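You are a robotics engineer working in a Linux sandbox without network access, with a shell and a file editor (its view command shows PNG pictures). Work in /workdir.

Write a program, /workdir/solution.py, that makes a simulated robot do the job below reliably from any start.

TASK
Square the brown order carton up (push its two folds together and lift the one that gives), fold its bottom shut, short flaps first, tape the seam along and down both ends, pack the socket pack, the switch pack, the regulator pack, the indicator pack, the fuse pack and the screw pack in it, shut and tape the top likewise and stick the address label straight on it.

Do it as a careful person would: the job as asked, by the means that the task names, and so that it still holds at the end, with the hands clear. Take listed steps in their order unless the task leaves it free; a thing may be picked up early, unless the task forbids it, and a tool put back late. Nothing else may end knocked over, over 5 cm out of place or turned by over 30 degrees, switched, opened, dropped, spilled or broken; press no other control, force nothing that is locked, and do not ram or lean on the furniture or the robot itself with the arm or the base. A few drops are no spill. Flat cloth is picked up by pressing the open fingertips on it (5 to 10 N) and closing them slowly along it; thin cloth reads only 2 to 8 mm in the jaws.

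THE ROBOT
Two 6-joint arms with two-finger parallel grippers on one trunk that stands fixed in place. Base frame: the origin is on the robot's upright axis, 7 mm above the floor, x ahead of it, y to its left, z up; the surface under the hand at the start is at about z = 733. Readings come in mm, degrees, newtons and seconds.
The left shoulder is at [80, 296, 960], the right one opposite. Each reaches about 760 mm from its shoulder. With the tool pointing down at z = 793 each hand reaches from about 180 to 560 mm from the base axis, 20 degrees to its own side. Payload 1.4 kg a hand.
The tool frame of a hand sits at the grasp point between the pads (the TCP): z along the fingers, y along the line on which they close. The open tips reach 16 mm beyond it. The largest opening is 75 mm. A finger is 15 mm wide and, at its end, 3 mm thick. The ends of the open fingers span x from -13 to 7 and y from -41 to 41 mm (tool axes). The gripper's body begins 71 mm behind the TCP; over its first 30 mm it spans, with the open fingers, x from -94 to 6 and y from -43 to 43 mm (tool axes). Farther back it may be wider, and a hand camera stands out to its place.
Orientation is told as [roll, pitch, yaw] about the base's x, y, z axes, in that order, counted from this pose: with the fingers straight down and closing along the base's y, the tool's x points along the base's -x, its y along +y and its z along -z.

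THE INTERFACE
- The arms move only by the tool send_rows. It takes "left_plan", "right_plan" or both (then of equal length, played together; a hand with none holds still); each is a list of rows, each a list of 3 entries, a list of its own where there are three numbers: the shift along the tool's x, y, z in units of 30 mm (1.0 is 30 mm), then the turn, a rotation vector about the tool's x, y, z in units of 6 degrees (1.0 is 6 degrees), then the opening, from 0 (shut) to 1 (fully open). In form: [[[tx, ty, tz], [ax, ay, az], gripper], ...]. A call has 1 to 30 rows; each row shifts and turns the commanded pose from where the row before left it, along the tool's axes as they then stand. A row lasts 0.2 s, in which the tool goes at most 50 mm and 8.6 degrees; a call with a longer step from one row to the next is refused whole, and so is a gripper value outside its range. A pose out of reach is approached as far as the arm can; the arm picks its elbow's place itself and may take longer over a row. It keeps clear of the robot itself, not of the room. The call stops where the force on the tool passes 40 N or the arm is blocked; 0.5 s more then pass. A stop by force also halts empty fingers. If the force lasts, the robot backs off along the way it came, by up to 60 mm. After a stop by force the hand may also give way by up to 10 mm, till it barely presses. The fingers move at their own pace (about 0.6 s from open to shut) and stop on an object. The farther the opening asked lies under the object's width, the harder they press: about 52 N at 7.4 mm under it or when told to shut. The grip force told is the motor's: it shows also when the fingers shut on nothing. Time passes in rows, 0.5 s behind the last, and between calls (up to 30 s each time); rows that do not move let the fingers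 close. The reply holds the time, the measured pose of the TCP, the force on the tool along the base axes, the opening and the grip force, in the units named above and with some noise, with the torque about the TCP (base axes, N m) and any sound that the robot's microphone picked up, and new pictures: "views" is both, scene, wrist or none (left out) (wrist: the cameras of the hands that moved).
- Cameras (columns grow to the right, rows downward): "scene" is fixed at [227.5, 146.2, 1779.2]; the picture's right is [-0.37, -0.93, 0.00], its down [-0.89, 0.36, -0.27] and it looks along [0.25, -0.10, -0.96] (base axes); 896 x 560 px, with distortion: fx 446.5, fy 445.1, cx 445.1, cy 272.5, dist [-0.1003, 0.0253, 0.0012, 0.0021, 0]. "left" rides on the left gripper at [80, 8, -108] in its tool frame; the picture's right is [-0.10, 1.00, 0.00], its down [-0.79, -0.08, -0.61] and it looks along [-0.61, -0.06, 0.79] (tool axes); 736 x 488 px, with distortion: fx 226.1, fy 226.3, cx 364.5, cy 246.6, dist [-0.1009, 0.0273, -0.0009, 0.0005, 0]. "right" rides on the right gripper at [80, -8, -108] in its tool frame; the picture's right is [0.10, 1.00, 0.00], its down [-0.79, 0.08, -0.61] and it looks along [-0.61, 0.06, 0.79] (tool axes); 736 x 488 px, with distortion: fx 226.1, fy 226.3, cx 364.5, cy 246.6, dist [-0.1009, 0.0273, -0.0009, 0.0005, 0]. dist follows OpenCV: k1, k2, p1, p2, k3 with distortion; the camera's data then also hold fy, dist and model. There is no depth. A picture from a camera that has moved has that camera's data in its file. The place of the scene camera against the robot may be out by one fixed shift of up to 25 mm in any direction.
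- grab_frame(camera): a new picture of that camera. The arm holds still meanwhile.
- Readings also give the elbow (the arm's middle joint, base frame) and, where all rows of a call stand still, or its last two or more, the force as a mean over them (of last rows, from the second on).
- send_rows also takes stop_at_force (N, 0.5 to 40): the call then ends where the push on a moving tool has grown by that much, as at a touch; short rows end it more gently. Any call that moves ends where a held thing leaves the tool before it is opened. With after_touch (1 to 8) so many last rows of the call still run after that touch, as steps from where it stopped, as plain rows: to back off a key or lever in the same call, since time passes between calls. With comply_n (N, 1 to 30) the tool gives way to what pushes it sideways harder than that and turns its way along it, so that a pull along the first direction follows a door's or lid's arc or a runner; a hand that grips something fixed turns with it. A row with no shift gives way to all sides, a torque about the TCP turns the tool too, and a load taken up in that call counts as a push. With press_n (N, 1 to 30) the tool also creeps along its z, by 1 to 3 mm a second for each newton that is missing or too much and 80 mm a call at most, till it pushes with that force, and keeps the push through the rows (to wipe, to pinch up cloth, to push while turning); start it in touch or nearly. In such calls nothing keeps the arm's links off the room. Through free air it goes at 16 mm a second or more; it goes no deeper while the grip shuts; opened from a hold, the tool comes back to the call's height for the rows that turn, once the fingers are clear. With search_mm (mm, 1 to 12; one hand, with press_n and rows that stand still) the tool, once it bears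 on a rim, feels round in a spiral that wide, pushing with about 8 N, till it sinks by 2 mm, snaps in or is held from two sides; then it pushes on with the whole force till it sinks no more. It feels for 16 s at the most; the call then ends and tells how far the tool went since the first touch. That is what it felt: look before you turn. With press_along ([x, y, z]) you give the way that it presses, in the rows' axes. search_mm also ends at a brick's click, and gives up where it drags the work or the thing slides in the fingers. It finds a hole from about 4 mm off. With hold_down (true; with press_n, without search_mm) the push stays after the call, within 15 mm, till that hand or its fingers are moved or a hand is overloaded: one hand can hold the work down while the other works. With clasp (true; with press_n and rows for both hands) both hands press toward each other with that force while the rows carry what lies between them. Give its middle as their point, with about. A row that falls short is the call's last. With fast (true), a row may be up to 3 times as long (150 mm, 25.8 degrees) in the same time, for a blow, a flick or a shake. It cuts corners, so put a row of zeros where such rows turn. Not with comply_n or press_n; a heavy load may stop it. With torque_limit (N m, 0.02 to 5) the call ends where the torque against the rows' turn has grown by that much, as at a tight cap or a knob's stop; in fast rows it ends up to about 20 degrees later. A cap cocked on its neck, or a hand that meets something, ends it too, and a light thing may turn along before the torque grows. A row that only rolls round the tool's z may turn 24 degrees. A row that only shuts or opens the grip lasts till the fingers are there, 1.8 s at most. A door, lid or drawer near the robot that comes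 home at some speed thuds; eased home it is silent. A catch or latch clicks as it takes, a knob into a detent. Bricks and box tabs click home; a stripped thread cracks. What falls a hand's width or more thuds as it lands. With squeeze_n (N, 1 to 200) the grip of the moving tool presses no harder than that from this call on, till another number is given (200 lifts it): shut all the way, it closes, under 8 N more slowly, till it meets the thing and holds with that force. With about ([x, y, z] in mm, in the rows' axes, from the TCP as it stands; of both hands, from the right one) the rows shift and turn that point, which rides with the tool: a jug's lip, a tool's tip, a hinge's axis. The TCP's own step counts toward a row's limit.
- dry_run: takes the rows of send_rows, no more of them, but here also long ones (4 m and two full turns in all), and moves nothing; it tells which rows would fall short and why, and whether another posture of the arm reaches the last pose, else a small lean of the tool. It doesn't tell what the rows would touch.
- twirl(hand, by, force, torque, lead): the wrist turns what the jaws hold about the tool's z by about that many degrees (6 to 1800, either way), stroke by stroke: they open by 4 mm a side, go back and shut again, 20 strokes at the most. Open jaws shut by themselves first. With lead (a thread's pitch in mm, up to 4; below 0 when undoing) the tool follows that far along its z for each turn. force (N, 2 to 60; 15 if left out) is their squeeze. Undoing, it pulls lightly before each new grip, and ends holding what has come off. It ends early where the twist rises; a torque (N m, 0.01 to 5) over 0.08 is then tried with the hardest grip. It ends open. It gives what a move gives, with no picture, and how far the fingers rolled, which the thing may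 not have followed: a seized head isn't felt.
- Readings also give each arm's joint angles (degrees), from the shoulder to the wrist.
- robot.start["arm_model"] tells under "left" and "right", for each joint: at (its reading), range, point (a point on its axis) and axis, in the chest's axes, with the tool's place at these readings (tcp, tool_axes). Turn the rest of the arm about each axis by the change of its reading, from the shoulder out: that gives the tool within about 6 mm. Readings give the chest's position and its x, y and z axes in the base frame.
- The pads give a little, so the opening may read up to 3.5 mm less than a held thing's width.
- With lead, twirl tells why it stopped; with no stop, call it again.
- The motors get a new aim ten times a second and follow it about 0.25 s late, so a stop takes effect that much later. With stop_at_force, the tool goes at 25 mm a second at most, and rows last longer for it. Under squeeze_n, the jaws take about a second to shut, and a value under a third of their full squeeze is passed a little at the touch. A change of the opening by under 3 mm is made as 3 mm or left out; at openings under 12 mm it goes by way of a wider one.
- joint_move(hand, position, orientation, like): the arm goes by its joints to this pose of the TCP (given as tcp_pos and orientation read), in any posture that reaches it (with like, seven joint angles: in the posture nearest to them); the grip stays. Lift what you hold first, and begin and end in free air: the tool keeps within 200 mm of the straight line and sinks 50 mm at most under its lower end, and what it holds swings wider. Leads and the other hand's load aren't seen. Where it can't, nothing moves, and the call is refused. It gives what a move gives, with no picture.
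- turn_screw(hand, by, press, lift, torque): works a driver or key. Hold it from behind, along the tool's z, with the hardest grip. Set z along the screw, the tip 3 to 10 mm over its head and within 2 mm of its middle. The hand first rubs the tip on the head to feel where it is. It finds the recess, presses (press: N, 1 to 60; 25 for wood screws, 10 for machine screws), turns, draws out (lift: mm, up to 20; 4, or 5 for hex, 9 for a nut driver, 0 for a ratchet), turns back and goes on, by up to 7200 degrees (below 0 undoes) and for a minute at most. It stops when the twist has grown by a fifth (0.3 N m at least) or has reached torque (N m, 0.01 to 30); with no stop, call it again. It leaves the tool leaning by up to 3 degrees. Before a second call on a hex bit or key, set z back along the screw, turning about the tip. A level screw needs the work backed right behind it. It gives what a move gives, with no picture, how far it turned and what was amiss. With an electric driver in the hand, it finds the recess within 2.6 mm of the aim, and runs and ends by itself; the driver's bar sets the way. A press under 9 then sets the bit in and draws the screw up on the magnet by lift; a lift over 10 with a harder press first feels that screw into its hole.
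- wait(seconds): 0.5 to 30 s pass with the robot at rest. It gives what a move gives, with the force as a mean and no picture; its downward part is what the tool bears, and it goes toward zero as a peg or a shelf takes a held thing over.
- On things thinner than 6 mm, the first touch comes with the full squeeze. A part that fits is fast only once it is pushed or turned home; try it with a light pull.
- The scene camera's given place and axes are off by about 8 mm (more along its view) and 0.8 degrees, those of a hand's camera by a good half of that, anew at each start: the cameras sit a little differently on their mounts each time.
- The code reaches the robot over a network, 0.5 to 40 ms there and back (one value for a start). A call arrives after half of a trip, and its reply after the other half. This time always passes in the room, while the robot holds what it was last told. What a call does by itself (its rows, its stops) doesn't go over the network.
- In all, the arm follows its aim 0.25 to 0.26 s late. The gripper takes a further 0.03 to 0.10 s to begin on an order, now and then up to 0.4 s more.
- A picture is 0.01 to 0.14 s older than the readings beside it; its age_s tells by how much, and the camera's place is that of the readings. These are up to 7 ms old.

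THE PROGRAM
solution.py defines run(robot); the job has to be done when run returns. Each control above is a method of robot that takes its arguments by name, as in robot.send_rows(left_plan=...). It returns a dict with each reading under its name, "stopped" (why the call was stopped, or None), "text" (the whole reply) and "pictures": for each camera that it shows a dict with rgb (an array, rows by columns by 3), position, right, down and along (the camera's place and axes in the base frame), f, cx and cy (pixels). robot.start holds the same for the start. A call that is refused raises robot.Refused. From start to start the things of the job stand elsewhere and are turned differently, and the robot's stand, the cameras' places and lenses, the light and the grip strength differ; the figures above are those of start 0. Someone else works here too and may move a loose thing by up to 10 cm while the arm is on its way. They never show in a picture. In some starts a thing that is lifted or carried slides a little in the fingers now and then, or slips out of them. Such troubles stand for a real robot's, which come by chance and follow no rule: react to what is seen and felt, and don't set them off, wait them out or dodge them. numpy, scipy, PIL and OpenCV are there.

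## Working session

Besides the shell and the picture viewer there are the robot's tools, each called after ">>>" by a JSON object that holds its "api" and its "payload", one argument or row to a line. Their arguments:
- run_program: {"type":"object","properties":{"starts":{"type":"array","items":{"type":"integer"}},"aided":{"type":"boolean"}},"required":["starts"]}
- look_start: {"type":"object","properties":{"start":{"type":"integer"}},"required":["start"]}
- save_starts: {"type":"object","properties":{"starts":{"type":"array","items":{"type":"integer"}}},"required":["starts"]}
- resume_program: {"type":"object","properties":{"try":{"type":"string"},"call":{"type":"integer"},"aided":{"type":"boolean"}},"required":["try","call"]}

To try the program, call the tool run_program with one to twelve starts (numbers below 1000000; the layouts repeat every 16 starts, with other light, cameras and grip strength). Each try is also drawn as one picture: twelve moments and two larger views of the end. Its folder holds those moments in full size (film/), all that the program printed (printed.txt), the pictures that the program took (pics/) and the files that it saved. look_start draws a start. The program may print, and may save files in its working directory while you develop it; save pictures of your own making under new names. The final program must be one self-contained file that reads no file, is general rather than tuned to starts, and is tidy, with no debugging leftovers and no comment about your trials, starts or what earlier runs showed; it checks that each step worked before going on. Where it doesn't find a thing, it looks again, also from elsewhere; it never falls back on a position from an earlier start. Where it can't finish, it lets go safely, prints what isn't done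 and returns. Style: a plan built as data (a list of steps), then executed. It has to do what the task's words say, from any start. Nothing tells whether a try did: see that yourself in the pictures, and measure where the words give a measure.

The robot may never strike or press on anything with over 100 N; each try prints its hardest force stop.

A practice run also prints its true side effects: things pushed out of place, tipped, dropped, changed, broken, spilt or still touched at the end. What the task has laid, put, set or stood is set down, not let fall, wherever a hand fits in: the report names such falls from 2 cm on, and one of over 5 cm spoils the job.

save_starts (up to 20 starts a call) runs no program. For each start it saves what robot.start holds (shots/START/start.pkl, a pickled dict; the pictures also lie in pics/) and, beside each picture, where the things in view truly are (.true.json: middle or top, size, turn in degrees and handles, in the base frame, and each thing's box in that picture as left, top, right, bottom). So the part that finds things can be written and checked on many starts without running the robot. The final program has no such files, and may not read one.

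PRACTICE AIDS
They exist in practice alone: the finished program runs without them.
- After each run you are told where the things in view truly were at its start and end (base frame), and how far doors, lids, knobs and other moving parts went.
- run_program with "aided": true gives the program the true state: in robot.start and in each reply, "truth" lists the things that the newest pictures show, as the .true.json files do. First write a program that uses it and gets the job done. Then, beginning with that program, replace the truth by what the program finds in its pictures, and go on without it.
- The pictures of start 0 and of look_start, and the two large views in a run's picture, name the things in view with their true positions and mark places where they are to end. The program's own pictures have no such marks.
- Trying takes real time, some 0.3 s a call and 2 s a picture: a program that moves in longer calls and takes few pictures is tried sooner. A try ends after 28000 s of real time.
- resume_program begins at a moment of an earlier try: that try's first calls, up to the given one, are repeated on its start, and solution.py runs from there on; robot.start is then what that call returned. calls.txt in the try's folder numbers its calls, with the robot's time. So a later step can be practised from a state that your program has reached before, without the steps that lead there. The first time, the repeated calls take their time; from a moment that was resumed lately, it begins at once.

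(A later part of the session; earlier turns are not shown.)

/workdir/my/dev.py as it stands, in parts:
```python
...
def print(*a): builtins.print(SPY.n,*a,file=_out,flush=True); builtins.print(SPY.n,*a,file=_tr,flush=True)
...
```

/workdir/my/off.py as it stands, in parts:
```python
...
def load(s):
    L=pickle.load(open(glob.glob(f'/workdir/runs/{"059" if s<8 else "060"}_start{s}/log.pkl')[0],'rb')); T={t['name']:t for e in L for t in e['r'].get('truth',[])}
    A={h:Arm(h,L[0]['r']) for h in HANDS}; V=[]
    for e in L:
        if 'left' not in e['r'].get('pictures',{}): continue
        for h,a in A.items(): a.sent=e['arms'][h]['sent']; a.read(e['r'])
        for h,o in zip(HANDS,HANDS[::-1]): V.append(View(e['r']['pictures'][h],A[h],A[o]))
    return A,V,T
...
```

```bash
cd /workdir; cat src/g_carton.py; cat src/h_plan.py
```

```text
# ---------------------------------------------------------------- squaring the carton up

FLAT_MIDDLE = vec(0, -75, 0)


def is_flat(world):
    return world.stance == LYING and world.carton.x[3] < 25


def flat_path(job):
    """The places through which the flat carton slides to where it is squared up, clear of the board."""
    world = job.world
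    origin, axes = world.carton.pose()
    start, end = origin + axes @ FLAT_MIDDLE, job.station + 70 * EY + FLAT_MIDDLE
    foot, facing = world.board.pose()
    path = []
    for t in np.linspace(0, 1, 9):
        yaw = wrap(world.carton.x[2]) * (1 - t)
        x = vec(*(start + t * (end - start) - rot(EZ, yaw) @ FLAT_MIDDLE)[:2], yaw, 2)
        x[:2] -= facing[:2, 0] * max(0, ((world.carton.corners(x) - foot) @ facing[:, 0]).max() + 25) * (0 < t < 1)
        path.append(x)
    return path


def work_zone(job):
    """Shapes that cover all that the carton and the hands sweep over, low on the table."""
    zone = [job.station + block(*bounds) for bounds in ((-140, 140, -205, 200), (-85, 90, 0, 305), (-25, 95, -290, 350))]
    zone.append(tape_place(job) * (1, 1, 0) + prism(disc(0, 0, 150), 0, 1))
    return zone + [job.world.carton.corners(x) for x in (flat_path(job) if is_flat(job.world) else [None])]


def slide_flat(job):
    """Slides the flat carton to the station under two fingertips."""
    world, carton = job.world, job.world.carton
    for _ in range(5):
        job.find(carton)
        path = flat_path(job)
        if norm((path[0] - path[-1])[:2]) < 15 and abs(path[0][2]) < 6:
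            return
        if any(in_the_way(job, thing) for thing in (world.gun, *world.packs)):
            park_gun(job)
            gather_packs(job, True)
            continue
        path = [x for x in path if abs(x[2] - path[0][2]) < 80]
        spots = sorted((vec(0, 35, 9), vec(0, -185, 9)), key=lambda spot: -spot[1] * cs(path[len(path) // 2][2])[0])

        def stroke(hand, spot, pitch, turn):
            points = [origin + axes @ spot for origin, axes in map(world.pose, path)]
            ways = [Way(point, aim(bearing(point - shoulder(hand)) - SIDE[hand] * turn, pitch), PAD, 0,
                        1.4 * unit(point - last) - 4 * EZ) for last, point in zip(points[:1] + points, points)]
            first, last = (way.but(force=NOTHING) for way in (ways[0], ways[-1]))
            return [first.but(45 * EZ), first, *ways, last, last.but(45 * EZ)]

        strokes = {hand: job.easiest(hand, partial(stroke, hand, spot), itertools.product((62, 52, 44, 38), (15, 0)))
                   for hand, spot in zip(HANDS, spots)}
        job.travel(**{hand: ways[0] for hand, ways in strokes.items()})
        job.move(12, **strokes)
        carton.x = path[-1]
    raise Trouble("the flat carton does not slide")


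def square_up(job):
    """Pushes the two folds together, lifts the right one, and bends the creases past square."""
    carton = job.world.carton
    if is_flat(job.world):
        slide_flat(job)
    pose = carton.pose()
    back = vec(0, 13, 15)

    def left(u, z, push=0):
        return Way(vec(0, u, z), rot(EX, -36) @ tool(vec(.1, 0, -1), -EX), TIP, 0,
                   -push * EY - (z < 3) * (1 + .1 * push) * EZ).on(*pose)

    def right(u, z, push=0, against=115, lean=20, out=.1):
        return Way(vec(0, u, z), rot(EX, lean) @ tool(vec(out, 0, -1), -EX), back, 20,
                   push * unit(vec(0, against - u, 4 - z))).on(*pose)

    def span():
        return norm(job.left.point() - job.right.point())

    if is_flat(job.world):
        job.travel(left=left(127, 60), right=right(-274, 60))
        job.move(15, left=left(123, 2), right=right(-271, 7))
        job.move(5, left=left(119, 2, 5), right=right(-262, 7, 5))
        job.move(8, right=right(-250, 70, 5))
        flat = span()
        for push in range(9, 28, 3):
            job.move(5, left=left(118, 2, push), right=right(-250, 70, push))
            print('   push', push, round(flat, 1), round(span(), 1), angles())  #DEV
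            if span() < 335:
                raise Trouble("a finger slid off the carton's fold")
            if span() < flat - 5:
                break
        else:
            raise Trouble("the carton does not open")
        carton.x[3] = 25
    elif carton.x[3] < 65:
        c, s = cs(carton.x[3])
        job.travel(left=left(135, 60), right=right(-130 - 150 * c, 150 * s + 50, lean=25))
        job.move(10, left=left(121, 2), right=right(-120 - 150 * c, 150 * s + 2, lean=25))
    shift = 0
    if carton.x[3] < 65:
        for opening, shift, z in ((35, 5, 2), (55, 5, 2), (65, -5, 14), (80, -35, 14), (95, -65, 14)):
            c, s = cs(opening)
            if opening > carton.x[3]:
                job.move(8, left=left(115 + shift - (z - 2) * c / s, z, 2 / s),
                         right=right(shift - 110 - 150 * c, 150 * s + 2, 2 / s, shift + 110, 2.5 + opening / 2, .2))
        job.move(right=job.right.goal.but(force=-4 * EZ), left=job.left.goal.but(force=NOTHING))
        job.move(15, left=[left(shift + 141, 18), left(shift + 176, 94), left(shift + 256, 144)])
    else:
        c, s = cs(carton.x[3])
        top = right(-103 - 150 * c, 150 * s + 7, lean=50, out=.2)
        job.travel(right=top.but(40 * EZ))
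        job.move(10, right=[top, top.but(force=-4 * EZ)])
    for opening, push in ((105, 4), (115, 3), (125, 3), (135, 2.5), (142, 2.5), (125, 1.5), (110, 1), (95, 0)):
        c, s = cs(opening)
        way = right(shift - 110 - 150 * c, 150 * s + 6, lean=50, out=.2)
        for more in (0, .7, 1.4, 2.1):
            job.move(8, right=way.but(force=-(push + more) * EZ))
            print('   over', opening, more, (job.right.point() - way.point) @ pose[1], angles())  #DEV
            if opening < 140 or job.right.point()[2] < way.point[2] + 3:
                break
    job.move(right=job.right.goal.but(50 * EZ))
    job.world.stand(LYING, carton.x[:3] + shift * pose[1][:, 1])
    job.find(carton)
    if abs(carton.x[3] - 90) > 12:
        raise Trouble("the carton does not stand square")


# ---------------------------------------------------------------- turning and shifting the carton

# For each stance: where the fingertips clasp an end wall, how far the carton reaches from the robot,
# and the height of the point that will be its middle after the turn.
CLASPS = {LYING: (vec(0, 0, 90), 128.5, WIDE), UPTURNED: (vec(-12, 0, 104), WIDE, 100), TIPPED: (vec(-3, 0, 90), 85, WIDE)}


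def roll_over(job, stance):
    """Clasps the end walls with three fingertips and gives the carton a quarter turn away from the robot."""
    world, carton = job.world, job.world.carton
    if world.stance > stance:
        return
    spot, far, middle = CLASPS[stance]
    start, end = carton.x[:3].copy(), job.station + (spot[2] - middle - spot[0]) * EX

    def clasp(turn, up=0, push=0, gap=0):
        (c, s), (inward, slant), way = cs(turn), cs(22 + turn / 11), rot(EY, 19 + .97 * turn) @ EX
        point = vec(spot[0], 0, spot[2] * c + (far - spot[0]) * s + up)
        hands = {"left": (tool(way * slant - inward * EY, -way), PAD, 62), "right": (aim(70, 28, turn - 45), TIP, 0)}
        return {hand: Way(point + side * (LONG + gap) * EY, *hands[hand], -side * push * EY)
                .on(*world.pose(start + (end - start) * turn / 90)) for hand, side in SIDE.items()}

    def follow(speed, *clasps):
        job.move(speed, 4, **{hand: [ways[hand] for ways in clasps] for hand in HANDS})

    job.travel(**clasp(0, gap=28))
    follow(8, clasp(0, gap=-2), clasp(0, push=7))
    print('   span', round(norm(job.left.point() - job.right.point())), angles())  #DEV
    if abs(norm(job.left.point() - job.right.point()) - 2 * LONG) > 15:
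        raise Trouble("the hands missed the carton's end walls")
    follow(10, *(clasp(turn, 18, 7) for turn in range(0, 91, 15)))
    snap(job)  #DEV
    world.stand(stance + 1, job.station)
    follow(5, clasp(90, push=7), clasp(90))
    follow(10, clasp(90, gap=20), clasp(90, 15, gap=35))
    job.find(carton)


def tape_place(job):
    return vec(job.station[0], .4 * job.station[1] - 15, 57)


def packing_place(job):
    return vec(job.station[0] - 15, 75, 0)


def place_carton(job, goal, near=12, straight=5, look=True):
    """Slides and turns the standing carton, pinched between a fingertip of each hand."""
    world, carton = job.world, job.world.carton
    for _ in range(6):
        start = carton.x[:3].copy()
        if norm((goal - start)[:2]) < near and abs(goal[2] - start[2]) < straight:
            return
        share = (30 - start[2]) / (goal[2] - start[2] + 1e-6)
        end = start + (goal - start) * (share if 0 < share < 1 and abs(start[2] - 30) > 8 < abs(goal[2] - 30) else 1)
        out, half, spot = (EY, LONG, -25 * EX) if start[2] + end[2] < 60 else (EX, WIDE, 45 * EY)

        def pinch(hand, pitch, slant):
            def way(t, off, push=0):
                origin, axes = world.pose(start + (end - start) * t)
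                normal = SIDE[hand] * axes @ out
                point = origin + axes @ spot + (half + 3 + off) * normal + (rim(world) - 18) * EZ
                turn = np.clip(wrap(bearing(point - shoulder(hand)) - bearing(-normal)), -slant, slant)
                return Way(point, aim(bearing(-normal) + turn, pitch), TIP, 0, -push * normal)

            return [way(0, 30), way(0, 0), *(way(t, 0, 4) for t in np.linspace(0, 1, 5)), way(1, 0), way(1, 30)]

        options = [(28, 25), (28, 38), (18, 25), (18, 38), (18, 48), (40, 20), (18, 56), (28, 50), (38, 38)]
        ways = {hand: job.easiest(hand, partial(pinch, hand), options, carton) for hand in HANDS}
        job.travel(**{hand: ways[hand][0] for hand in HANDS})
        job.move(8, 4, **ways)
        carton.x[:3] = end
        job.find(carton)
    raise Trouble("the carton does not go to its place")


def bring_carton(job, place):
    place_carton(job, place(job))


# ---------------------------------------------------------------- folding the flaps

def rim(world):
    return UPRIGHT_RIM if world.stance == UPRIGHT else UPTURNED_RIM


def fold_flaps(job, short):
    """Bends two facing flaps in together, each hand pushing as hard as its flap needs, and holds them
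    there until the creases have set."""
    carton = job.world.carton
    first, out, half, height = (4, EY, LONG, rim(job.world)) if short else (6, EX, WIDE, rim(job.world) + BOARD)
    last = 88 if not short else 138 if job.world.stance == UPRIGHT else 150
    origin, axes = carton.pose()

    def way(hand, fold, push=0, off=0):
        (c, s), outward = cs(fold), SIDE[hand] * out
        normal, (level, down) = outward * c + EZ * s, cs(30 + .27 * fold)
        R = (tool(.15 * EX - outward * level - EZ * down, outward) if short
             else aim({"left": -95, "right": 55}[hand] - carton.x[2], 30 + .1 * fold))
        point = outward * (half - BOARD / 2) + height * EZ + 58 * (EZ * c - outward * s) + (5 + off) * normal
        return Way(point, R, TIP, 0, -push * normal).on(origin, axes)

    def reached(hand):
        tip = (job.arm[hand].point() - origin) @ axes
        return bearing((tip[2] - height, half - BOARD / 2 - SIDE[hand] * tip @ out)) + 5

    fold, push = 10, dict.fromkeys(HANDS, 3 if short else 5)
    job.travel(**{hand: way(hand, 0, off=28) for hand in HANDS})
    job.move(10, **{hand: way(hand, 0) for hand in HANDS})
    for _ in range(30):
        job.move(6, **{hand: way(hand, fold, push[hand]) for hand in HANDS})
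        lag = {hand: fold - reached(hand) for hand in HANDS}
        trace('fold', fold, *push.values(), *lag.values())  #DEV
        push = {hand: np.clip(push[hand] + .15 * lag[hand], 0, 12) for hand in HANDS}
        if max(lag.values()) < 7:
            if fold == last:
                break
            fold = min(last, fold + 12)
    else:
        raise Trouble("a flap does not give")
    job.move(5, **{hand: way(hand, last + 2 * (not short), push[hand] if short else 12) for hand in HANDS})
    print('   held', vec(*push.values()), vec(*map(reached, HANDS)), angles())  #DEV
    job.wait(30)
    job.move(10, **{hand: [way(hand, last - 25, 1), *(way(hand, fold) for fold in range(last - 45, 35, -20)),
                           way(hand, 40, off=30)] for hand in HANDS})
    carton.x[first:first + 2] = 90 if short else 55
    job.find(carton)
    if carton.x[first:first + 2].min() < (65 if short else 35):
        raise Trouble("a flap sprang back")


# ---------------------------------------------------------------- taping

ROLLER = vec(233, -33, 30)


def tape_seam(job):
    """Holds the long flaps shut with the left hand and rolls tape up one end, along the seam and down the other."""
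    world, carton, gun = job.world, job.world.carton, job.world.gun
    top = rim(world) + 2 * BOARD

    def roller(along, up, lean, push=NOTHING, across=0):
        c, s = cs(lean)
        seat, axes = gun.seat(), np.array([(0, -s, -c), (0, -c, s), (-1, 0, 0)]).T
        return Way(vec(across, along, top + up), axes @ seat.R, (ROLLER - seat.p) @ seat.R, 0, push).on(*carton.pose())

    def roll(stops, push):
        origin, axes = carton.pose()
        across = 0
        for along, up, lean in stops:
            off = (job.right.point() - origin) @ axes - (0, along, top + up)
            across = np.clip(across - .5 * off[0], -10, 10)
            give = abs(unit(push)) * np.clip(off, -9, 9)
            job.move(5, 2, right=roller(along + give[1], up + give[2], lean, push, across))
            trace('roll', along, up, *((job.right.point() - origin) @ axes - (0, along, top + up)))  #DEV
            if abs((job.right.point() - origin) @ axes - (0, along, top + up)).max() > 25:
                raise Trouble("the roller left the seam")

    def astride(up, grip, push):
        return Way(vec(0, 20, top + 2 + up), aim(-90, 37), PAD, grip, -push * EZ).on(*carton.pose())

    def aside(along, azimuth, pitch, twist):
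        way = Way(vec(60, along, top + 2), aim(azimuth - carton.x[2], pitch, twist), TIP, 0).on(*carton.pose())
        return [way.but(25 * EZ), way, way.but(force=-12 * EZ)]

    place_carton(job, tape_place(job), 18, 6)
    park_gun(job)
    take_gun(job, TAPING[0])
    job.travel(left=job.gaze("left", carton.pose()[0] + top * EZ), right=roller(-165, 0, 8))
    views = job.views(*HANDS)
    gauge_seat(job, gun, views)
    before = carton.x.copy()
    job.find(carton, views[:1])
    if abs(carton.x - before)[:3].max() > 15:
        raise Trouble("the carton stands elsewhere now")
    carton.x = before
    job.travel(left=astride(85, 75, 0))
    job.move(8, left=[astride(35, 75, 0), astride(22, 60, 4), astride(10, 52, 8), astride(0, 49, 14)])
    print('   shut', job.left.point() - job.left.goal.point, angles())  #DEV
    if abs(job.left.point()[2] - job.left.goal.point[2]) > 10:
        raise Trouble("the long flaps do not shut")

    job.heard, wall = "", LONG + 13
    job.move(10, right=roller(-140, -45, 12))
    job.move(5, 2, right=roller(-wall, -45, 12, EY))
    roll([(-wall, up, 12) for up in (-45, -35, -25, -15, -10)], 4.5 * EY)
    job.move(5, 2, right=[roller(-wall, -10, 12), roller(-129, 8, 12), roller(-118, 19, 12), roller(-96, 18, 12),
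                          roller(-96, 13, 12, -EZ)])
    roll([(along, 13, 17 + along / 20) for along in range(-96, -20, 6)], -5 * EZ)
    job.move(10, left=[astride(0, 49, 0), astride(25, 0, 0).but(20 * carton.pose()[1][:, 1])])
    hold = job.easiest("left", aside, [(20, -80, 35, -90), (50, -90, 35, -90), (70, -95, 35, -90)])
    job.move(12, left=hold)
    roll([(along, 13, 22 + .27 * along) for along in range(-15, 100, 6)], -5 * EZ)
    job.move(5, 2, right=[roller(100, 13, 50), roller(118, 20, 53), roller(132, 8, 56), roller(132, -12, 56),
                          roller(wall, -12, 56, -EY)])
    roll([(wall, up, 56) for up in range(-12, -50, -6)], -4.5 * EY)
    job.move(5, 2, right=[roller(wall, -48, 48, -2 * EY), roller(wall + 1, -48, 40, -2 * EY), roller(wall + 5, -48, 34),
                          roller(150, -40, 40), roller(150, 45, 40)])
    rips, cut = job.heard.count("rip,") + job.heard.count("rip\n"), "snap" in job.heard
    print('   tape', rips, cut)  #DEV
    job.move(12, left=[hold[1], hold[0].but(30 * EZ)])
    carton.x[6:] = 90
    job.go_home("left")
    put(job, gun, gun.source)
    job.find(carton)
    if carton.x[6:].min() < 75 or not cut:
        raise Trouble("the tape does not hold the flaps")


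# ---------------------------------------------------------------- the label

LABEL_SPOT = vec(28, 0, UPRIGHT_RIM + 2 * BOARD)


def label_place(job):
    """The first place to the left at which the carton leaves the tape gun's own place free."""
    gun, carton = job.world.gun, job.world.carton
    gap = gaps([gun.corners(job.gun_home)])
    places = [vec(job.station[0], y, 0, *carton.x[3:]) for y in range(0, 161, 20)]
    return max(places, key=lambda x: min(45, gap(carton.corners(x)).min()))[:3]


def stick_label(job):
    world, carton, feeder = job.world, job.world.carton, job.world.feeder

    def peel(pitch, twist):
        return [Way(vec(along - 57, 0, 75.5 + up), aim(0, pitch, twist), TIP, grip).on(*feeder.pose())
                for along, up, grip in ((-45, 45, 75), (-25, 0, 10 + pitch), (17, 0, 10 + pitch), (17, 5, 0), (15, 15, 0),
                                        (10, 25, 0), (0, 35, 0), (-15, 50, 0), (-25, 70, 0), (-25, 150, 0))]

    def held(along, up, grip=0):
        return Way(LABEL_SPOT + (0, along - 38, up), aim(90, 30, twist), TIP, grip).on(*carton.pose())

    def finger(along, up, push=0):
        return Way(LABEL_SPOT + (0, along - 38, up), aim(-50, 50), PAD, 0, -push * EZ).on(*carton.pose())

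    def dab(along, push):
        return [finger(along, 16), finger(along, 1), finger(along, 1, push)]

    twist = 90
    options = [(pitch, twist) for pitch in (20, 28, 36, 44)]
    job.travel(right=job.easiest("right", peel, options)[0])
    job.find(feeder, job.views("right"))
    ways = job.easiest("right", peel, options)
    job.move(8, right=ways[:3])
    job.jaws("right", 0)
    job.move(5, right=ways[3:])
    job.travel(left=job.gaze("left", carton.pose()[0]), right=held(0, 130))
    peek(job, *HANDS)  #DEV
    job.move(8, right=held(0, 8))
    peek(job, *HANDS)  #DEV
    job.travel(left=finger(70, 40))
    job.move(6, left=dab(70, 5) + dab(70, 5)[1::-1] + dab(45, 8))
    job.jaws("right", 11)
    job.move(4, right=held(-60, 8, 11))
    job.move(right=held(-90, 50, 11))
    for last, along in zip((45, 25, 5, -10), (25, 5, -10, 88)):
        job.move(8, left=dab(last, 5)[1::-1] + dab(along, 5))
    job.move(12, left=[finger(88, 1), finger(88, 50)])
    job.find(carton)


# ---------------------------------------------------------------- the plan

def station(job):
    return job.station


def closing(end):
    return [(f"set the carton for the {end} flaps", bring_carton, station),
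            (f"fold the short {end} flaps", fold_flaps, True),
            (f"turn the carton for the {end} seam", bring_carton, tape_place),
            (f"fold the long {end} flaps", fold_flaps, False),
            (f"tape the {end} seam", tape_seam)]


def make_plan():
    return [("survey the table", survey),
            ("move the tape gun aside", park_gun),
            ("move the packs aside", gather_packs, True),
            ("slide the flat carton to the middle", slide_flat),
            ("bring the packs within reach", gather_packs, False),
            ("square the carton up", square_up),
            ("stand the carton bottom up", roll_over, LYING),
            *closing("bottom"),
            ("set the carton straight", bring_carton, station),
            ("tip the carton on its side", roll_over, UPTURNED),
            ("stand the carton on its bottom", roll_over, TIPPED),
            *((f"pack the {name}", stow, name) for name in PACKS),
            *closing("top"),
            ("set the carton for the label", bring_carton, label_place),
            ("put the tape gun back", return_gun),
            ("stick the address label on", stick_label),
            ("take the hands away", Job.go_home, *HANDS)]


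def let_go(job):
    """After some trouble: eases off, backs away, sets down what is held and looks at everything anew."""
    world = job.world
    held = {thing.holder.hand: thing for thing in world.things if thing.holder}
    for hand, thing in list(held.items()):
        if job.arm[hand].width < thing.grasp.grip - 8:
            part_with(held.pop(hand))
    for arm in job.arm.values():
        arm.rest()
    job.move(**{hand: arm.goal.but(grip=arm.width + 15 if hand not in held and arm.width > arm.grip + 5 else None)
                for hand, arm in job.arm.items()})
    backs = {hand: arm.goal.but(25 * EZ - 35 * arm.goal.R[:, 2] * (hand not in held)) for hand, arm in job.arm.items()}
    job.move(15, **{hand: backs[hand] if arm.slack(backs[hand]) > 0 else arm.goal for hand, arm in job.arm.items()})
    for thing in held.values():
        put(job, thing, thing.source)
    views = job.behold(world.carton) + job.overview()
    for thing in world.things:
        world.find(thing, views)


def carry_out(job, step):
    _, action, *arguments = step
    for _ in range(TRIES):
        try:
            action(job, *arguments)
            return True
        except Trouble as trouble:
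            print(f"{step[0]}: {trouble}")
        try:
            let_go(job)
        except Trouble as trouble:
            print(f"letting go: {trouble}")
    return False


TRIES = 4


def run(robot):
    job, plan = Job(robot), make_plan()
    for i, step in enumerate(plan):
        if not carry_out(job, step):
            print("Not done:", "; ".join(title for title, *_ in plan[i:]))
            return
```

```bash
cd /workdir; for f in dev.py mk.py mock.py off.py ed.py last.sh mont.py x1.py; do echo "## $f"; cat my/$f; done
```

```text
## dev.py

# ======== dev wrapper
import builtins, pickle, base64, io, time, resource, types
np.set_printoptions(precision=0,suppress=True,linewidth=200,formatter={'float':lambda v:'%.0f'%v})
VERBOSE=False
_out=open('out.txt','w'); _tr=open('trace.txt','w')
def print(*a): builtins.print(SPY.n,*a,file=_out,flush=True); builtins.print(SPY.n,*a,file=_tr,flush=True)
def trace(tag,*a): builtins.print(SPY.n,'    ',tag,*['%.1f'%v for v in a],angles(),file=_tr,flush=True)
def peek(job,*hands): job.shoot(*hands)
def snap(job): job.take(job.robot.send_rows(left_plan=[[[0,0,0],[0,0,0],job.left.grip/75]],views='scene')); SPY.log.append(dict(n=SPY.n,truth=now()))
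class Spy:
    def __init__(s,robot): s.robot=robot; s.n=0; s.start=s.last=robot.start; s.Refused=robot.Refused; s.T={t['name']:t for t in robot.start.get('truth') or []}; s.log=[]; s.job=None; s.pic=0
    def __getattr__(s,name):
        def call(**kw):
            r=getattr(s.robot,name)(**kw); s.n+=1; s.last=r
            extra=[l[:150] for l in r['text'].split('\n') if l and not l.startswith(('time','left_','right_','chest','truth','pictures','stops so far')) and 'joints allow' not in l and len(l)<400 and '.png' not in l]
            if extra and all(l.startswith('heard: rip') for l in extra): trace(str(extra))
            elif extra and not r.get('pictures'): print('  >>',extra)
            for t in r.get('truth') or []: s.T[t['name']]=t
            return r
        return call
def now(): return {t['name']:t for t in SPY.last.get('truth') or []}
def angles():
    return ' '.join(''.join(w[0] for w in n.split()[3:5])+'%d'%round(t['now']) for n,t in sorted(now().items(),key=lambda k:k[0][::-1]) if 'now' in t and abs(t['now'])>1.5 and 'back wall' not in n and 'right wall' not in n)
def tpose(T,thing):
    t=T.get({'carton':'brown order carton','tape gun':'red tape gun','label feeder':'address label'}.get(thing.name,thing.name))
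    if t is None: return None
    c,y=vec(*t['centre']),t['yaw']
    if thing.name=='carton': return vec(*(c+heading(y+90)*(0,76.75,28.5,-76.75)[thing.world.stance])[:2],y+90)
    if thing.name=='tape gun': return vec(*(c-rot(EZ,y)@vec(93,18.5,0))[:2],y)
    return vec(*c[:2],y+90*(thing.name=='label feeder'))
def togauge(p,g): return vec(*(rot(EZ,g[2])[:2,:2]@(p[:2]-(450,100))+(450,100)+g[:2]),p[2]+g[2])
def gauge(W,T):
    th=[t for t in W.packs+[W.carton,W.feeder] if tpose(T,t) is not None]; A=np.array([tpose(T,t) for t in th]); B=np.array([t.x[:2] for t in th])
    g=solve(lambda g:(np.array([togauge(a,g)[:2] for a in A])-B).ravel(),vec(*np.median(B-A[:,:2],0),0),vec(30,30,2),3,6)[0]
    return vec(*g,W.level-T['socket pack']['foot_top_z'][0])
def terr(thing,T):
    p=tpose(T,thing); g=getattr(thing.world,'gauge',None)
    if p is None or g is None: return ''
    if thing.holder:
        o,A=thing.pose(); t=T[{'tape gun':'red tape gun'}.get(thing.name,thing.name)]; c=vec(*togauge(vec(*t['centre']),g)[:2],t['centre'][2]+g[3])
        return 'held err %s'%((o+A@(vec(93,18.5,29) if thing.name=='tape gun' else thing.weight[1])-c)@A)
    e=thing.x[:3]-togauge(p,g); e[2]=wrap(e[2],180); return 'err %s'%e
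def note(world,thing,before,fit):
    e=terr(thing,now()); d=(thing.x-before)[:3]
    line=('   see',thing.name.split()[0],thing.x,'d',d,'%.2f'%fit,e,angles() if thing.name=='carton' else '')
    big=fit<.35 or abs(d).max()>7 or thing.name=='carton' or (e and max(abs(int(v)) for v in e[e.index('[')+1:-1].split())>5)
    print(*line) if big else builtins.print(SPY.n,*line,file=_tr,flush=True)
class _P(pickle.Pickler):
    def persistent_id(s,o):
        if isinstance(o,Spy): return 'SPY'
        if isinstance(o,(type,types.FunctionType)) and o is not partial and globals().get(o.__name__) is o: return o.__name__
class _U(pickle.Unpickler):
    def persistent_load(s,k): return globals()[k]
def dumps(o): f=io.BytesIO(); _P(f).dump(o); return f.getvalue()
def loads(b): return _U(io.BytesIO(b)).load()
def _pictures(job,hands,old=Rig.pictures):
    P=old(job,hands); heard,job.heard=job.heard,''
    SPY.log.append(dict(n=SPY.n,job=dumps(job),truth=now(),pictures={h:{k:v for k,v in p.items() if k!='rgb'} for h,p in P.items()})); job.heard=heard
    return P
Rig.pictures=_pictures
STATES=[]; LAST=99; FIRST=None
def before(job,i): pass
def after(job): pass
def run(robot):
    global SPY
    SPY=Spy(robot); plan=make_plan(); first=0; t0=time.time(); saved=[]
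    if STATES:
        st=min((pickle.loads(base64.b64decode(s)) for s in STATES),key=lambda s:abs(s['time']-robot.start['time'])+sum(abs(s['tcp'][h]-robot.start[h+'_tcp_pos']).max() for h in HANDS))
        job,first,SPY.n=loads(st['job']),st['next'] if FIRST is None else FIRST,st['n']
        print('resumed',round(st['time']-robot.start['time'],1),[st['tcp'][h]-robot.start[h+'_tcp_pos'] for h in HANDS])
        for a in job.arm.values(): a.read(robot.start)
    else: job=Job(SPY)
    SPY.job=job
    try:
        for i,step in list(enumerate(plan))[first:LAST+1]:
            SPY.step=i; print('==',i,step[0],'t%d real %d'%(SPY.last['time'],time.time()-t0)); before(job,i)
            if not carry_out(job,step): print('FAILED'); return
            if i==0 and SPY.T:
                W=job.world; W.gauge=gauge(W,SPY.T); print('  gauge',W.gauge,'corner',W.corner,'station',job.station,*[terr(t,SPY.T)[4:] for t in W.things])
            job.heard=''; saved.append(dict(job=dumps(job),next=i+1,n=SPY.n,time=SPY.last['time'],tcp={h:a.told[0] for h,a in job.arm.items()}))
        after(job)
    finally:
        print('== end t%d real %d'%(SPY.last['time'],time.time()-t0)); pickle.dump(dict(states=saved,shots=SPY.log),open('log.pkl','wb'))
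## mk.py
"""mk.py [last=N] [tries=N] [from=run_start:step,...] [extra=file] [mock=layouts] | final"""
import sys,pickle,base64,glob,subprocess
A=dict(a.split('=') if '=' in a else (a,1) for a in sys.argv[1:])
s=''.join(open(f).read() for f in sorted(glob.glob('/workdir/src/*.py')))
if 'final' in A:
    s=''.join(l for l in s.splitlines(True) if not l.rstrip().endswith('#DEV')); compile(s,'s','exec'); open('/workdir/solution.py','w').write(s); sys.exit()
s+=open('/workdir/my/dev.py').read()+'LAST=%s\n'%A.get('last',99)
if 'tries' in A: s+='TRIES=%s\n'%A['tries']
if 'first' in A: s+='FIRST=%s\n'%A['first']
if 'extra' in A: s+=open('/workdir/my/'+A['extra']).read()
for k in A['from'].split(',') if 'from' in A else []:
    r,i=k.split(':'); st=[x for x in pickle.load(open(f'/workdir/runs/{r}/log.pkl','rb'))['states'] if x['next']==int(i)][0]
    s+='STATES.append(%r)\n'%base64.b64encode(pickle.dumps(st)); print('resume',r,'call',st['n'])
compile(s,'s','exec'); open('/workdir/solution.py','w').write(s)
if 'mock' in A: subprocess.run('OMP_NUM_THREADS=1 timeout 500 python3 /workdir/my/mock.py '+A['mock'].replace(',',' '),shell=True)
## mock.py
"""Flow mock: beliefs are true, arms follow their goals."""
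import sys,os,pickle,resource,time
src=open('/workdir/solution.py').read()
for L in [int(a) for a in sys.argv[1:]]:
    os.makedirs(f'/tmp/mock{L}',exist_ok=True); os.chdir(f'/tmp/mock{L}')
    exec(compile(src,'/workdir/solution.py','exec')); STATES=[]; TRIES=1; VERBOSE=os.environ.get('V')
    def to_rpy(R): M=R@DOWN; return [bearing((M[2,2],M[2,1])),-math.degrees(math.asin(np.clip(M[2,0],-1,1))),bearing(M[:,0])]
    class Mock:
        class Refused(Exception): pass
        def __init__(s): s.start=pickle.load(open(f'/workdir/shots/{L}/start.pkl','rb')); s.r=dict(s.start,stopped=None,text='',pictures={}); s.r.pop('truth',0); s.start=dict(s.r)
        def send_rows(s,**k):
            for h,a in SPY.job.arm.items():
                for t,r,g in k.get(h+'_plan',[]):
                    assert np.linalg.norm(t)*30<=50 and np.linalg.norm(r)*6<=8.6; s.r[h+'_grip_width']=g*75
                if h+'_plan' in k:
                    q=a.q_goal+(ik(h,*a.sent)-a.q_goal)*FLEX/(1+FLEX); p,R=fk(h,q)
                    if h=='right' and norm(a.goal.force)>14: p=p+10*unit(a.goal.force)
                    s.r[h+'_tcp_pos'],s.r[h+'_orientation']=p.tolist(),to_rpy(R); n=len(k[h+'_plan'])
            return s.wait(.2*n+.5)
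        def wait(s,seconds): s.r['time']+=seconds; SPY.job.heard='rip,'*18+'snap'; return dict(s.r)
        def joint_move(s,**k): return s.wait(1)
    def _survey(W,views):
        W.level,X,tr,W.board.x,W.corner=pickle.load(open(f'/tmp/cal{L}.pkl','rb'))
        for t,x in zip(W.things,X): t.x=x
        for a,x in zip(W.arms.values(),tr): a.trim=x
    World.survey=_survey; World.find=lambda *a,**k:True; World.balance=lambda s,v:v; holds=lambda *a:True; refine=lambda *a,**k:1; note=lambda *a:0; cover=lambda *a,**k:0
    Job.shoot=lambda s,*h:(s.pictures(h),list(h))[1]
    if os.path.exists('/workdir/my/mockx.py'): exec(open('/workdir/my/mockx.py').read())
    def _play(job,paths,old=Rig.play,**k):
        if SPY.step:
            W=job.world; S={'body':Scene([BODY]),'wall':Scene(W.solids()[:1]),'table':Scene([W.tabletop(0,900,-1700,0,-60,0)]),**{t.name:Scene([s for _,s in t.parts()]) for t in W.things+[W.board] if not t.holder and not(t is W.carton and make_plan()[SPY.step][1] in(fold_flaps,square_up,bring_carton,roll_over))}}; worst={}
            for i in range(max(map(len,paths.values()))):
                B={h:a.balls(paths[h][min(i,len(paths[h])-1)] if h in paths else a.goal) for h,a in job.arm.items()}
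                v={'hands':apart(*B.values())-10}
                for h in paths:
                    for n,sc in S.items():
                        if sc.room(B[h][4:ARM_BALLS])<2: j=min(range(4,ARM_BALLS),key=lambda j:sc.room(B[h][j:j+1])); v[f'{h[0]}{j}-{n}']=sc.room(B[h][j:j+1])
                for n,x in v.items(): worst[n]=min(worst.get(n,99),x)
            bad={n:round(x) for n,x in worst.items() if x<2 and n not in('r6-tape gun','r7-tape gun','l4-carton')}
            seen=job.__dict__.setdefault('bad',{}); bad={n:x for n,x in bad.items() if x<seen.get((SPY.step,n),9)-2}; seen.update({(SPY.step,n):x for n,x in bad.items()})
            if bad: print('  !near',*['%s %d'%k for k in sorted(bad.items(),key=lambda k:k[1])[:3]])
        return old(job,paths,**k)
    Rig.play=_play
    try: run(Mock())
    finally:
        step=''; builtins.print('--- layout',L); shown=0
        for l in open('out.txt'):
            l=l.rstrip().split(' ',1)[1]
            if l.startswith('=='): step=l.split()[1]
            if (os.environ.get('V') or not l.startswith(('== ','   ','  stage')) or step=='end') and shown<int(os.environ.get('N',30)): builtins.print(step,l[:170]); shown+=1
## off.py
"""offline loader"""
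import pickle,glob,sys,time,os
sys.path.insert(0,'/workdir/my'); os.makedirs('/tmp/off',exist_ok=True); os.chdir('/tmp/off')
for f in sorted(glob.glob('/workdir/src/*.py'))+['/workdir/my/dev.py']: exec(compile(open(f).read(),f,'exec'))
from builtins import print
SPY=types.SimpleNamespace(n=0,last={})
def rundir(r): return glob.glob(f'/workdir/runs/{r}')[0]
def log(r): return pickle.load(open(rundir(r)+'/log.pkl','rb'))
def shot(r,n):
    """job, views of the pictures taken at call n"""
    S=log(r)['shots']; k=[e['n'] for e in S].index(n); e=S[k]; job=loads(e['job']); SPY.last={'truth':list(e['truth'].values())}
    ids=sorted({os.path.basename(f).split('_')[0] for f in glob.glob(rundir(r)+'/pics/*.png')},key=int)[-len(S):]
    V=[View(dict(p,rgb=cv2.imread(f'{rundir(r)}/pics/{ids[k]}_{h}.png')[...,::-1].copy()),job.arm[h],job.other(h)) for h,p in e['pictures'].items()]
    return job,job.world.balance(V) if job.world.grey else V
def load(s):
    L=pickle.load(open(glob.glob(f'/workdir/runs/{"059" if s<8 else "060"}_start{s}/log.pkl')[0],'rb')); T={t['name']:t for e in L for t in e['r'].get('truth',[])}
    A={h:Arm(h,L[0]['r']) for h in HANDS}; V=[]
    for e in L:
        if 'left' not in e['r'].get('pictures',{}): continue
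        for h,a in A.items(): a.sent=e['arms'][h]['sent']; a.read(e['r'])
        for h,o in zip(HANDS,HANDS[::-1]): V.append(View(e['r']['pictures'][h],A[h],A[o]))
    return A,V,T
def draw(v,W,things=None,k=1,rad=3):
    i=cv2.resize(v.rgb,None,fx=k,fy=k,interpolation=cv2.INTER_CUBIC); eye=v.pose()[0]
    for t in things or W.things:
        for c,sd in t.parts():
            C=sd.reshape(-1,3)
            for a,b in outline(sd,eye):
                P=(v.project(np.linspace(C[a],C[b],8))+.5)*k-.5; P=P[abs(P).max(1)<3000]
                if len(P)>1: cv2.polylines(i,[(P*16).astype(np.int32)],False,(0,255,255),1,cv2.LINE_AA,4)
        if rad:
            for r in edges(v,t,W.things,rad)[0][2]: cv2.circle(i,tuple(((r[:2]/r[2]*v.focus+v.middle+.5)*k).astype(int).tolist()),2,(255,0,255),-1)
    return i
def show(ims,cols=2):
    ims=list(ims); ims+=[0*ims[0]]*(-len(ims)%cols); cv2.imwrite('/workdir/my/m.png',np.vstack([np.hstack(ims[i:i+cols]) for i in range(0,len(ims),cols)])[...,::-1])
def mockjob(L):
    job=Job(types.SimpleNamespace(start=pickle.load(open(f'/workdir/shots/{L}/start.pkl','rb')))); W=job.world
    W.level,X,tr,W.board.x,W.corner=pickle.load(open(f'/tmp/cal{L}.pkl','rb'))
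    for t,x in zip(W.things,X): t.x=x
    for a,x in zip(W.arms.values(),tr): a.trim=x
    job.station=choose_station(W); return job
def freefit(v,W):
    p0,R0=v.pose(); best=(-1,)
    things=[t for t in W.things if not t.holder]; C=[t.corners() for t in things]
    for s in ((0,0,0),(12,0,0),(12,0,-12),(0,0,-12),(22,0,-5)):
        x=vec(*s,0,0,0)
        for rad in (14,9,6,4,3):
            v.pose=lambda x=x:(p0+x[:3],from_rotvec(x[3:])@R0)
            M=[edges(v,t,W.things,rad)[0] for t in things]
            x,r=solve(lambda x:np.concatenate([misses((p0+x[:3],from_rotvec(x[3:])@R0),c,m) for c,m in zip(C,M)]),x,vec(15,15,15,3,3,3),max(.8,rad/5),3,np.zeros(6))
        best=max(best,(np.exp(-r*r/2).sum(),list(x)))
    x=vec(*best[1]); v.pose=lambda:(p0+x[:3],from_rotvec(x[3:])@R0); tcp=v.arm.place(v.q)[0]
    return round(best[0]),x,x[:3]+(from_rotvec(x[3:])-np.eye(3))@(tcp-p0)
def plot(x,Y,title='',w=420,h=250):
    im=np.full((h,w,3),255,np.uint8); Y=np.array(Y).reshape(len(x),-1); lo,hi=min(Y.min(),0),max(Y.max(),0); x0,x1=min(x),max(x)
    X=lambda v:int(35+(v-x0)/(x1-x0+1e-9)*(w-45)); Z=lambda v:int(h-20-(v-lo)/(hi-lo+1e-9)*(h-40))
    def ticks(a,b): st=min(s for s in (.1,.2,.5,1,2,5,10,20,50,100,200,500) if (b-a)/s<8); return np.arange(math.ceil(a/st)*st,b+1e-9,st)
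    for t in ticks(lo,hi): cv2.line(im,(35,Z(t)),(w,Z(t)),(215,215,215) if t else (120,120,120)); cv2.putText(im,'%g'%round(t,1),(2,Z(t)+4),0,.4,(0,0,0))
    for t in ticks(x0,x1): cv2.line(im,(X(t),15),(X(t),h-15),(215,215,215)); cv2.putText(im,'%g'%round(t,1),(X(t)-10,h-3),0,.4,(0,0,0))
    for y,c in zip(Y.T,((255,0,0),(0,160,0),(0,0,255),(200,150,0))):
        for a,b in zip(x,y): cv2.circle(im,(X(a),Z(b)),2,c,-1)
    cv2.putText(im,title,(40,12),0,.45,(0,0,0)); return im
## ed.py
import glob
def sub(f,a,b,n=1):
    f=glob.glob(f'/workdir/src/{f}*')[0] if len(f)==1 else f
    s=open(f).read(); assert a in s,(f,a); open(f,'w').write(s.replace(a,b) if n==0 else s.replace(a,b,n))
def cut(f,a,z,b):
    """replace from a up to (not incl.) z"""
    f=glob.glob(f'/workdir/src/{f}*')[0]; s=open(f).read(); i=s.index(a); j=s.index(z,i+1) if z else len(s); open(f,'w').write(s[:i]+b+s[j:])
## last.sh
#!/bin/bash
# usage: last.sh [cam] [cols] [width] [crop]
P=$(ls /workdir/runs | tail -1 | cut -d_ -f1)
for D in /workdir/runs/${P}_start${S:-*}; do echo $D; cut -c1-${W:-200} $D/out.txt | tail -${N:-60}; grep -A12 Traceback $D/printed.txt | tail -8; done
[ -n "$1" ] && python3 /workdir/my/mont.py /workdir/my/m.png ${2:-3} ${3:-600} $4 $(ls /workdir/runs/${P}_start${S:-*}/pics/*.png | grep -E "$1" | grep -v /000_)
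exit 0
## mont.py
import sys,glob
from PIL import Image, ImageDraw
import os
# usage: mont.py out cols width [crop=l,t,r,b] files...
out,cols,w=sys.argv[1],int(sys.argv[2]),int(sys.argv[3]); fs=sys.argv[4:]
crop=None
if fs[0].startswith('crop='): crop=tuple(int(x) for x in fs[0][5:].split(',')); fs=fs[1:]
ims=[Image.open(f).convert('RGB') for f in fs]
if crop: ims=[i.crop(crop) for i in ims]
h=max(int(w*i.height/i.width) for i in ims)
W=Image.new('RGB',(cols*w,((len(ims)+cols-1)//cols)*h))
for k,(i,f) in enumerate(zip(ims,fs)):
    i=i.resize((w,int(w*i.height/i.width)),Image.LANCZOS); ImageDraw.Draw(i).text((3,3),f.replace('runs/','').replace('pics/',''),fill=(255,255,0))
    W.paste(i,((k%cols)*w,(k//cols)*h))
W.save(out)
## x1.py
def after(job):
    rng=np.random.default_rng(1); scene=job.scene(); W=job.world
    for k in range(26):
        goals={}
        for h,a in job.arm.items():
            for _ in range(20000):
                q=rng.uniform((-25,0,26,-60,30,-110),(45,80,50 if k%2 else 100,85,150,110)); w=a.posture(q,75)
                eye=w.p+w.R@CAMERA; look=w.R@vec(-.3,0,.95)
                if look@unit(vec(480,120,750)-eye)<cs(16)[0] or eye[2]>1180: continue
                B=a.balls(w)
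                if scene.room(B[:ARM_BALLS-5])>45 and (SIDE[h]*B[:,1]-B[:,3]).min()>15: goals[h]=w; break
        try: job.travel(**goals)
        except Trouble as t: print(t); continue
        job.shoot(*HANDS); SPY.log[-1]['joints']={h:SPY.last[h+'_joint angles'] for h in HANDS}
```

```bash
cd /workdir/my; cat > t5.py <<'E'
from off import *
import off
np.set_printoptions(precision=1,suppress=True,linewidth=200,formatter={'float':lambda v:'%.1f'%v})
for s in (5,0,3):
    D,C,trims,g=pickle.load(open(f'/tmp/fit{s}.pkl','rb'))
    print(s,len(D),{k:(type(v).__name__, np.shape(v) if not isinstance(v,(tuple,list)) else len(v)) for k,v in D[0].items()})
    print(trims,g)
    print([ (d['h'][0],round(d['q'][2]),sum(len(m[0]) for m in d['M'])) for d in D])
    break
E
python3 t5.py; ls /tmp/*.pkl; cat t4.py
```

```text
5 80 {'h': ('str', ()), 'n': ('int', ()), 'q': ('ndarray', (6,)), 'lag': ('ndarray', (6,)), 'told': ('tuple', 2), 'seat': ('tuple', 2), 'sc': ('int', ()), 'x': ('ndarray', (6,)), 'dt': ('ndarray', (3,)), 'cam': ('tuple', 2), 'M': ('list', 9), 'J': ('NoneType', ())}
{'left': array([-0.4, 1.1, -0.3, 2.3, 2.2, -1.0, 0.0, 0.1, 0.2, 0.8, 11.2, 1.8, -2.3, -0.0, -1.6, -3.6, 0.1, 10.3, 0.0, -0.2, -0.0]), 'right': array([1.4, -0.4, 0.6, -7.1, -0.4, 1.3, 0.0, 0.1, 0.2, 1.1, -11.2, -1.9, 2.4, -0.1, -1.1, 5.1, 1.7, -5.4, 0.1, -0.4, 0.0])} [7.0 11.4 1.2 2.5]
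[('r', 147, 205), ('l', 147, 128), ('r', 136, 392), ('l', 136, 292), ('r', 101, 254), ('l', 101, 138), ('r', 91, 112), ('l', 91, 87), ('r', 110, 117), ('l', 110, 144), ('r', 83, 304), ('l', 84, 140), ('r', 78, 287), ('l', 78, 198), ('r', 142, 320), ('l', 143, 160), ('r', 137, 147), ('l', 137, 182), ('r', 87, 263), ('l', 88, 155), ('r', 137, 268), ('l', 137, 206), ('r', 113, 57), ('l', 112, 246), ('r', 70, 172), ('l', 70, 324), ('r', 51, 57), ('l', 50, 208), ('r', 81, 175), ('l', 83, 240), ('r', 40, 269), ('l', 43, 232), ('r', 69, 337), ('l', 81, 324), ('r', 50, 284), ('l', 37, 173), ('r', 80, 329), ('l', 98, 187), ('r', 33, 229), ('l', 39, 157), ('r', 88, 336), ('l', 67, 146), ('r', 26, 156), ('l', 36, 147), ('r', 65, 340), ('l', 91, 273), ('r', 49, 225), ('l', 46, 195), ('r', 74, 252), ('l', 81, 305), ('r', 46, 239), ('l', 36, 119), ('r', 97, 316), ('l', 81, 85), ('r', 41, 177), ('l', 33, 184), ('r', 75, 322), ('l', 60, 262), ('r', 45, 144), ('l', 37, 92), ('r', 88, 362), ('l', 73, 311), ('r', 33, 236), ('l', 43, 93), ('r', 51, 260), ('l', 91, 250), ('r', 43, 245), ('l', 42, 97), ('r', 76, 325), ('l', 83, 293), ('r', 30, 161), ('l', 30, 79), ('r', 95, 202), ('l', 97, 151), ('r', 30, 285), ('l', 49, 177), ('r', 71, 411), ('l', 64, 271), ('r', 38, 197), ('l', 48, 261)]
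/tmp/cal0.pkl
/tmp/cal1.pkl
/tmp/cal10.pkl
/tmp/cal11.pkl
/tmp/cal12.pkl
/tmp/cal13.pkl
/tmp/cal14.pkl
/tmp/cal15.pkl
/tmp/cal2.pkl
/tmp/cal3.pkl
/tmp/cal4.pkl
/tmp/cal5.pkl
/tmp/cal6.pkl
/tmp/cal7.pkl
/tmp/cal8.pkl
/tmp/cal9.pkl
/tmp/fit0.pkl
/tmp/fit3.pkl
/tmp/fit5.pkl
/tmp/low10.pkl
/tmp/low15.pkl
from off import *
import off
for s in map(int,sys.argv[1:]):
    t0=time.time(); A,V,T=load(s); W=World(A); fits,r=W.survey(V); W.gauge=gauge(W,T)
    print(s,'%ds'%(time.time()-t0),W.gauge,*[terr(t,T)[4:] for t in W.things],W.board.x,W.corner)
    pickle.dump((W.level,[t.x for t in W.things],[a.trim for a in A.values()],W.board.x,W.corner),open(f'/tmp/cal{s}.pkl','wb'))
```

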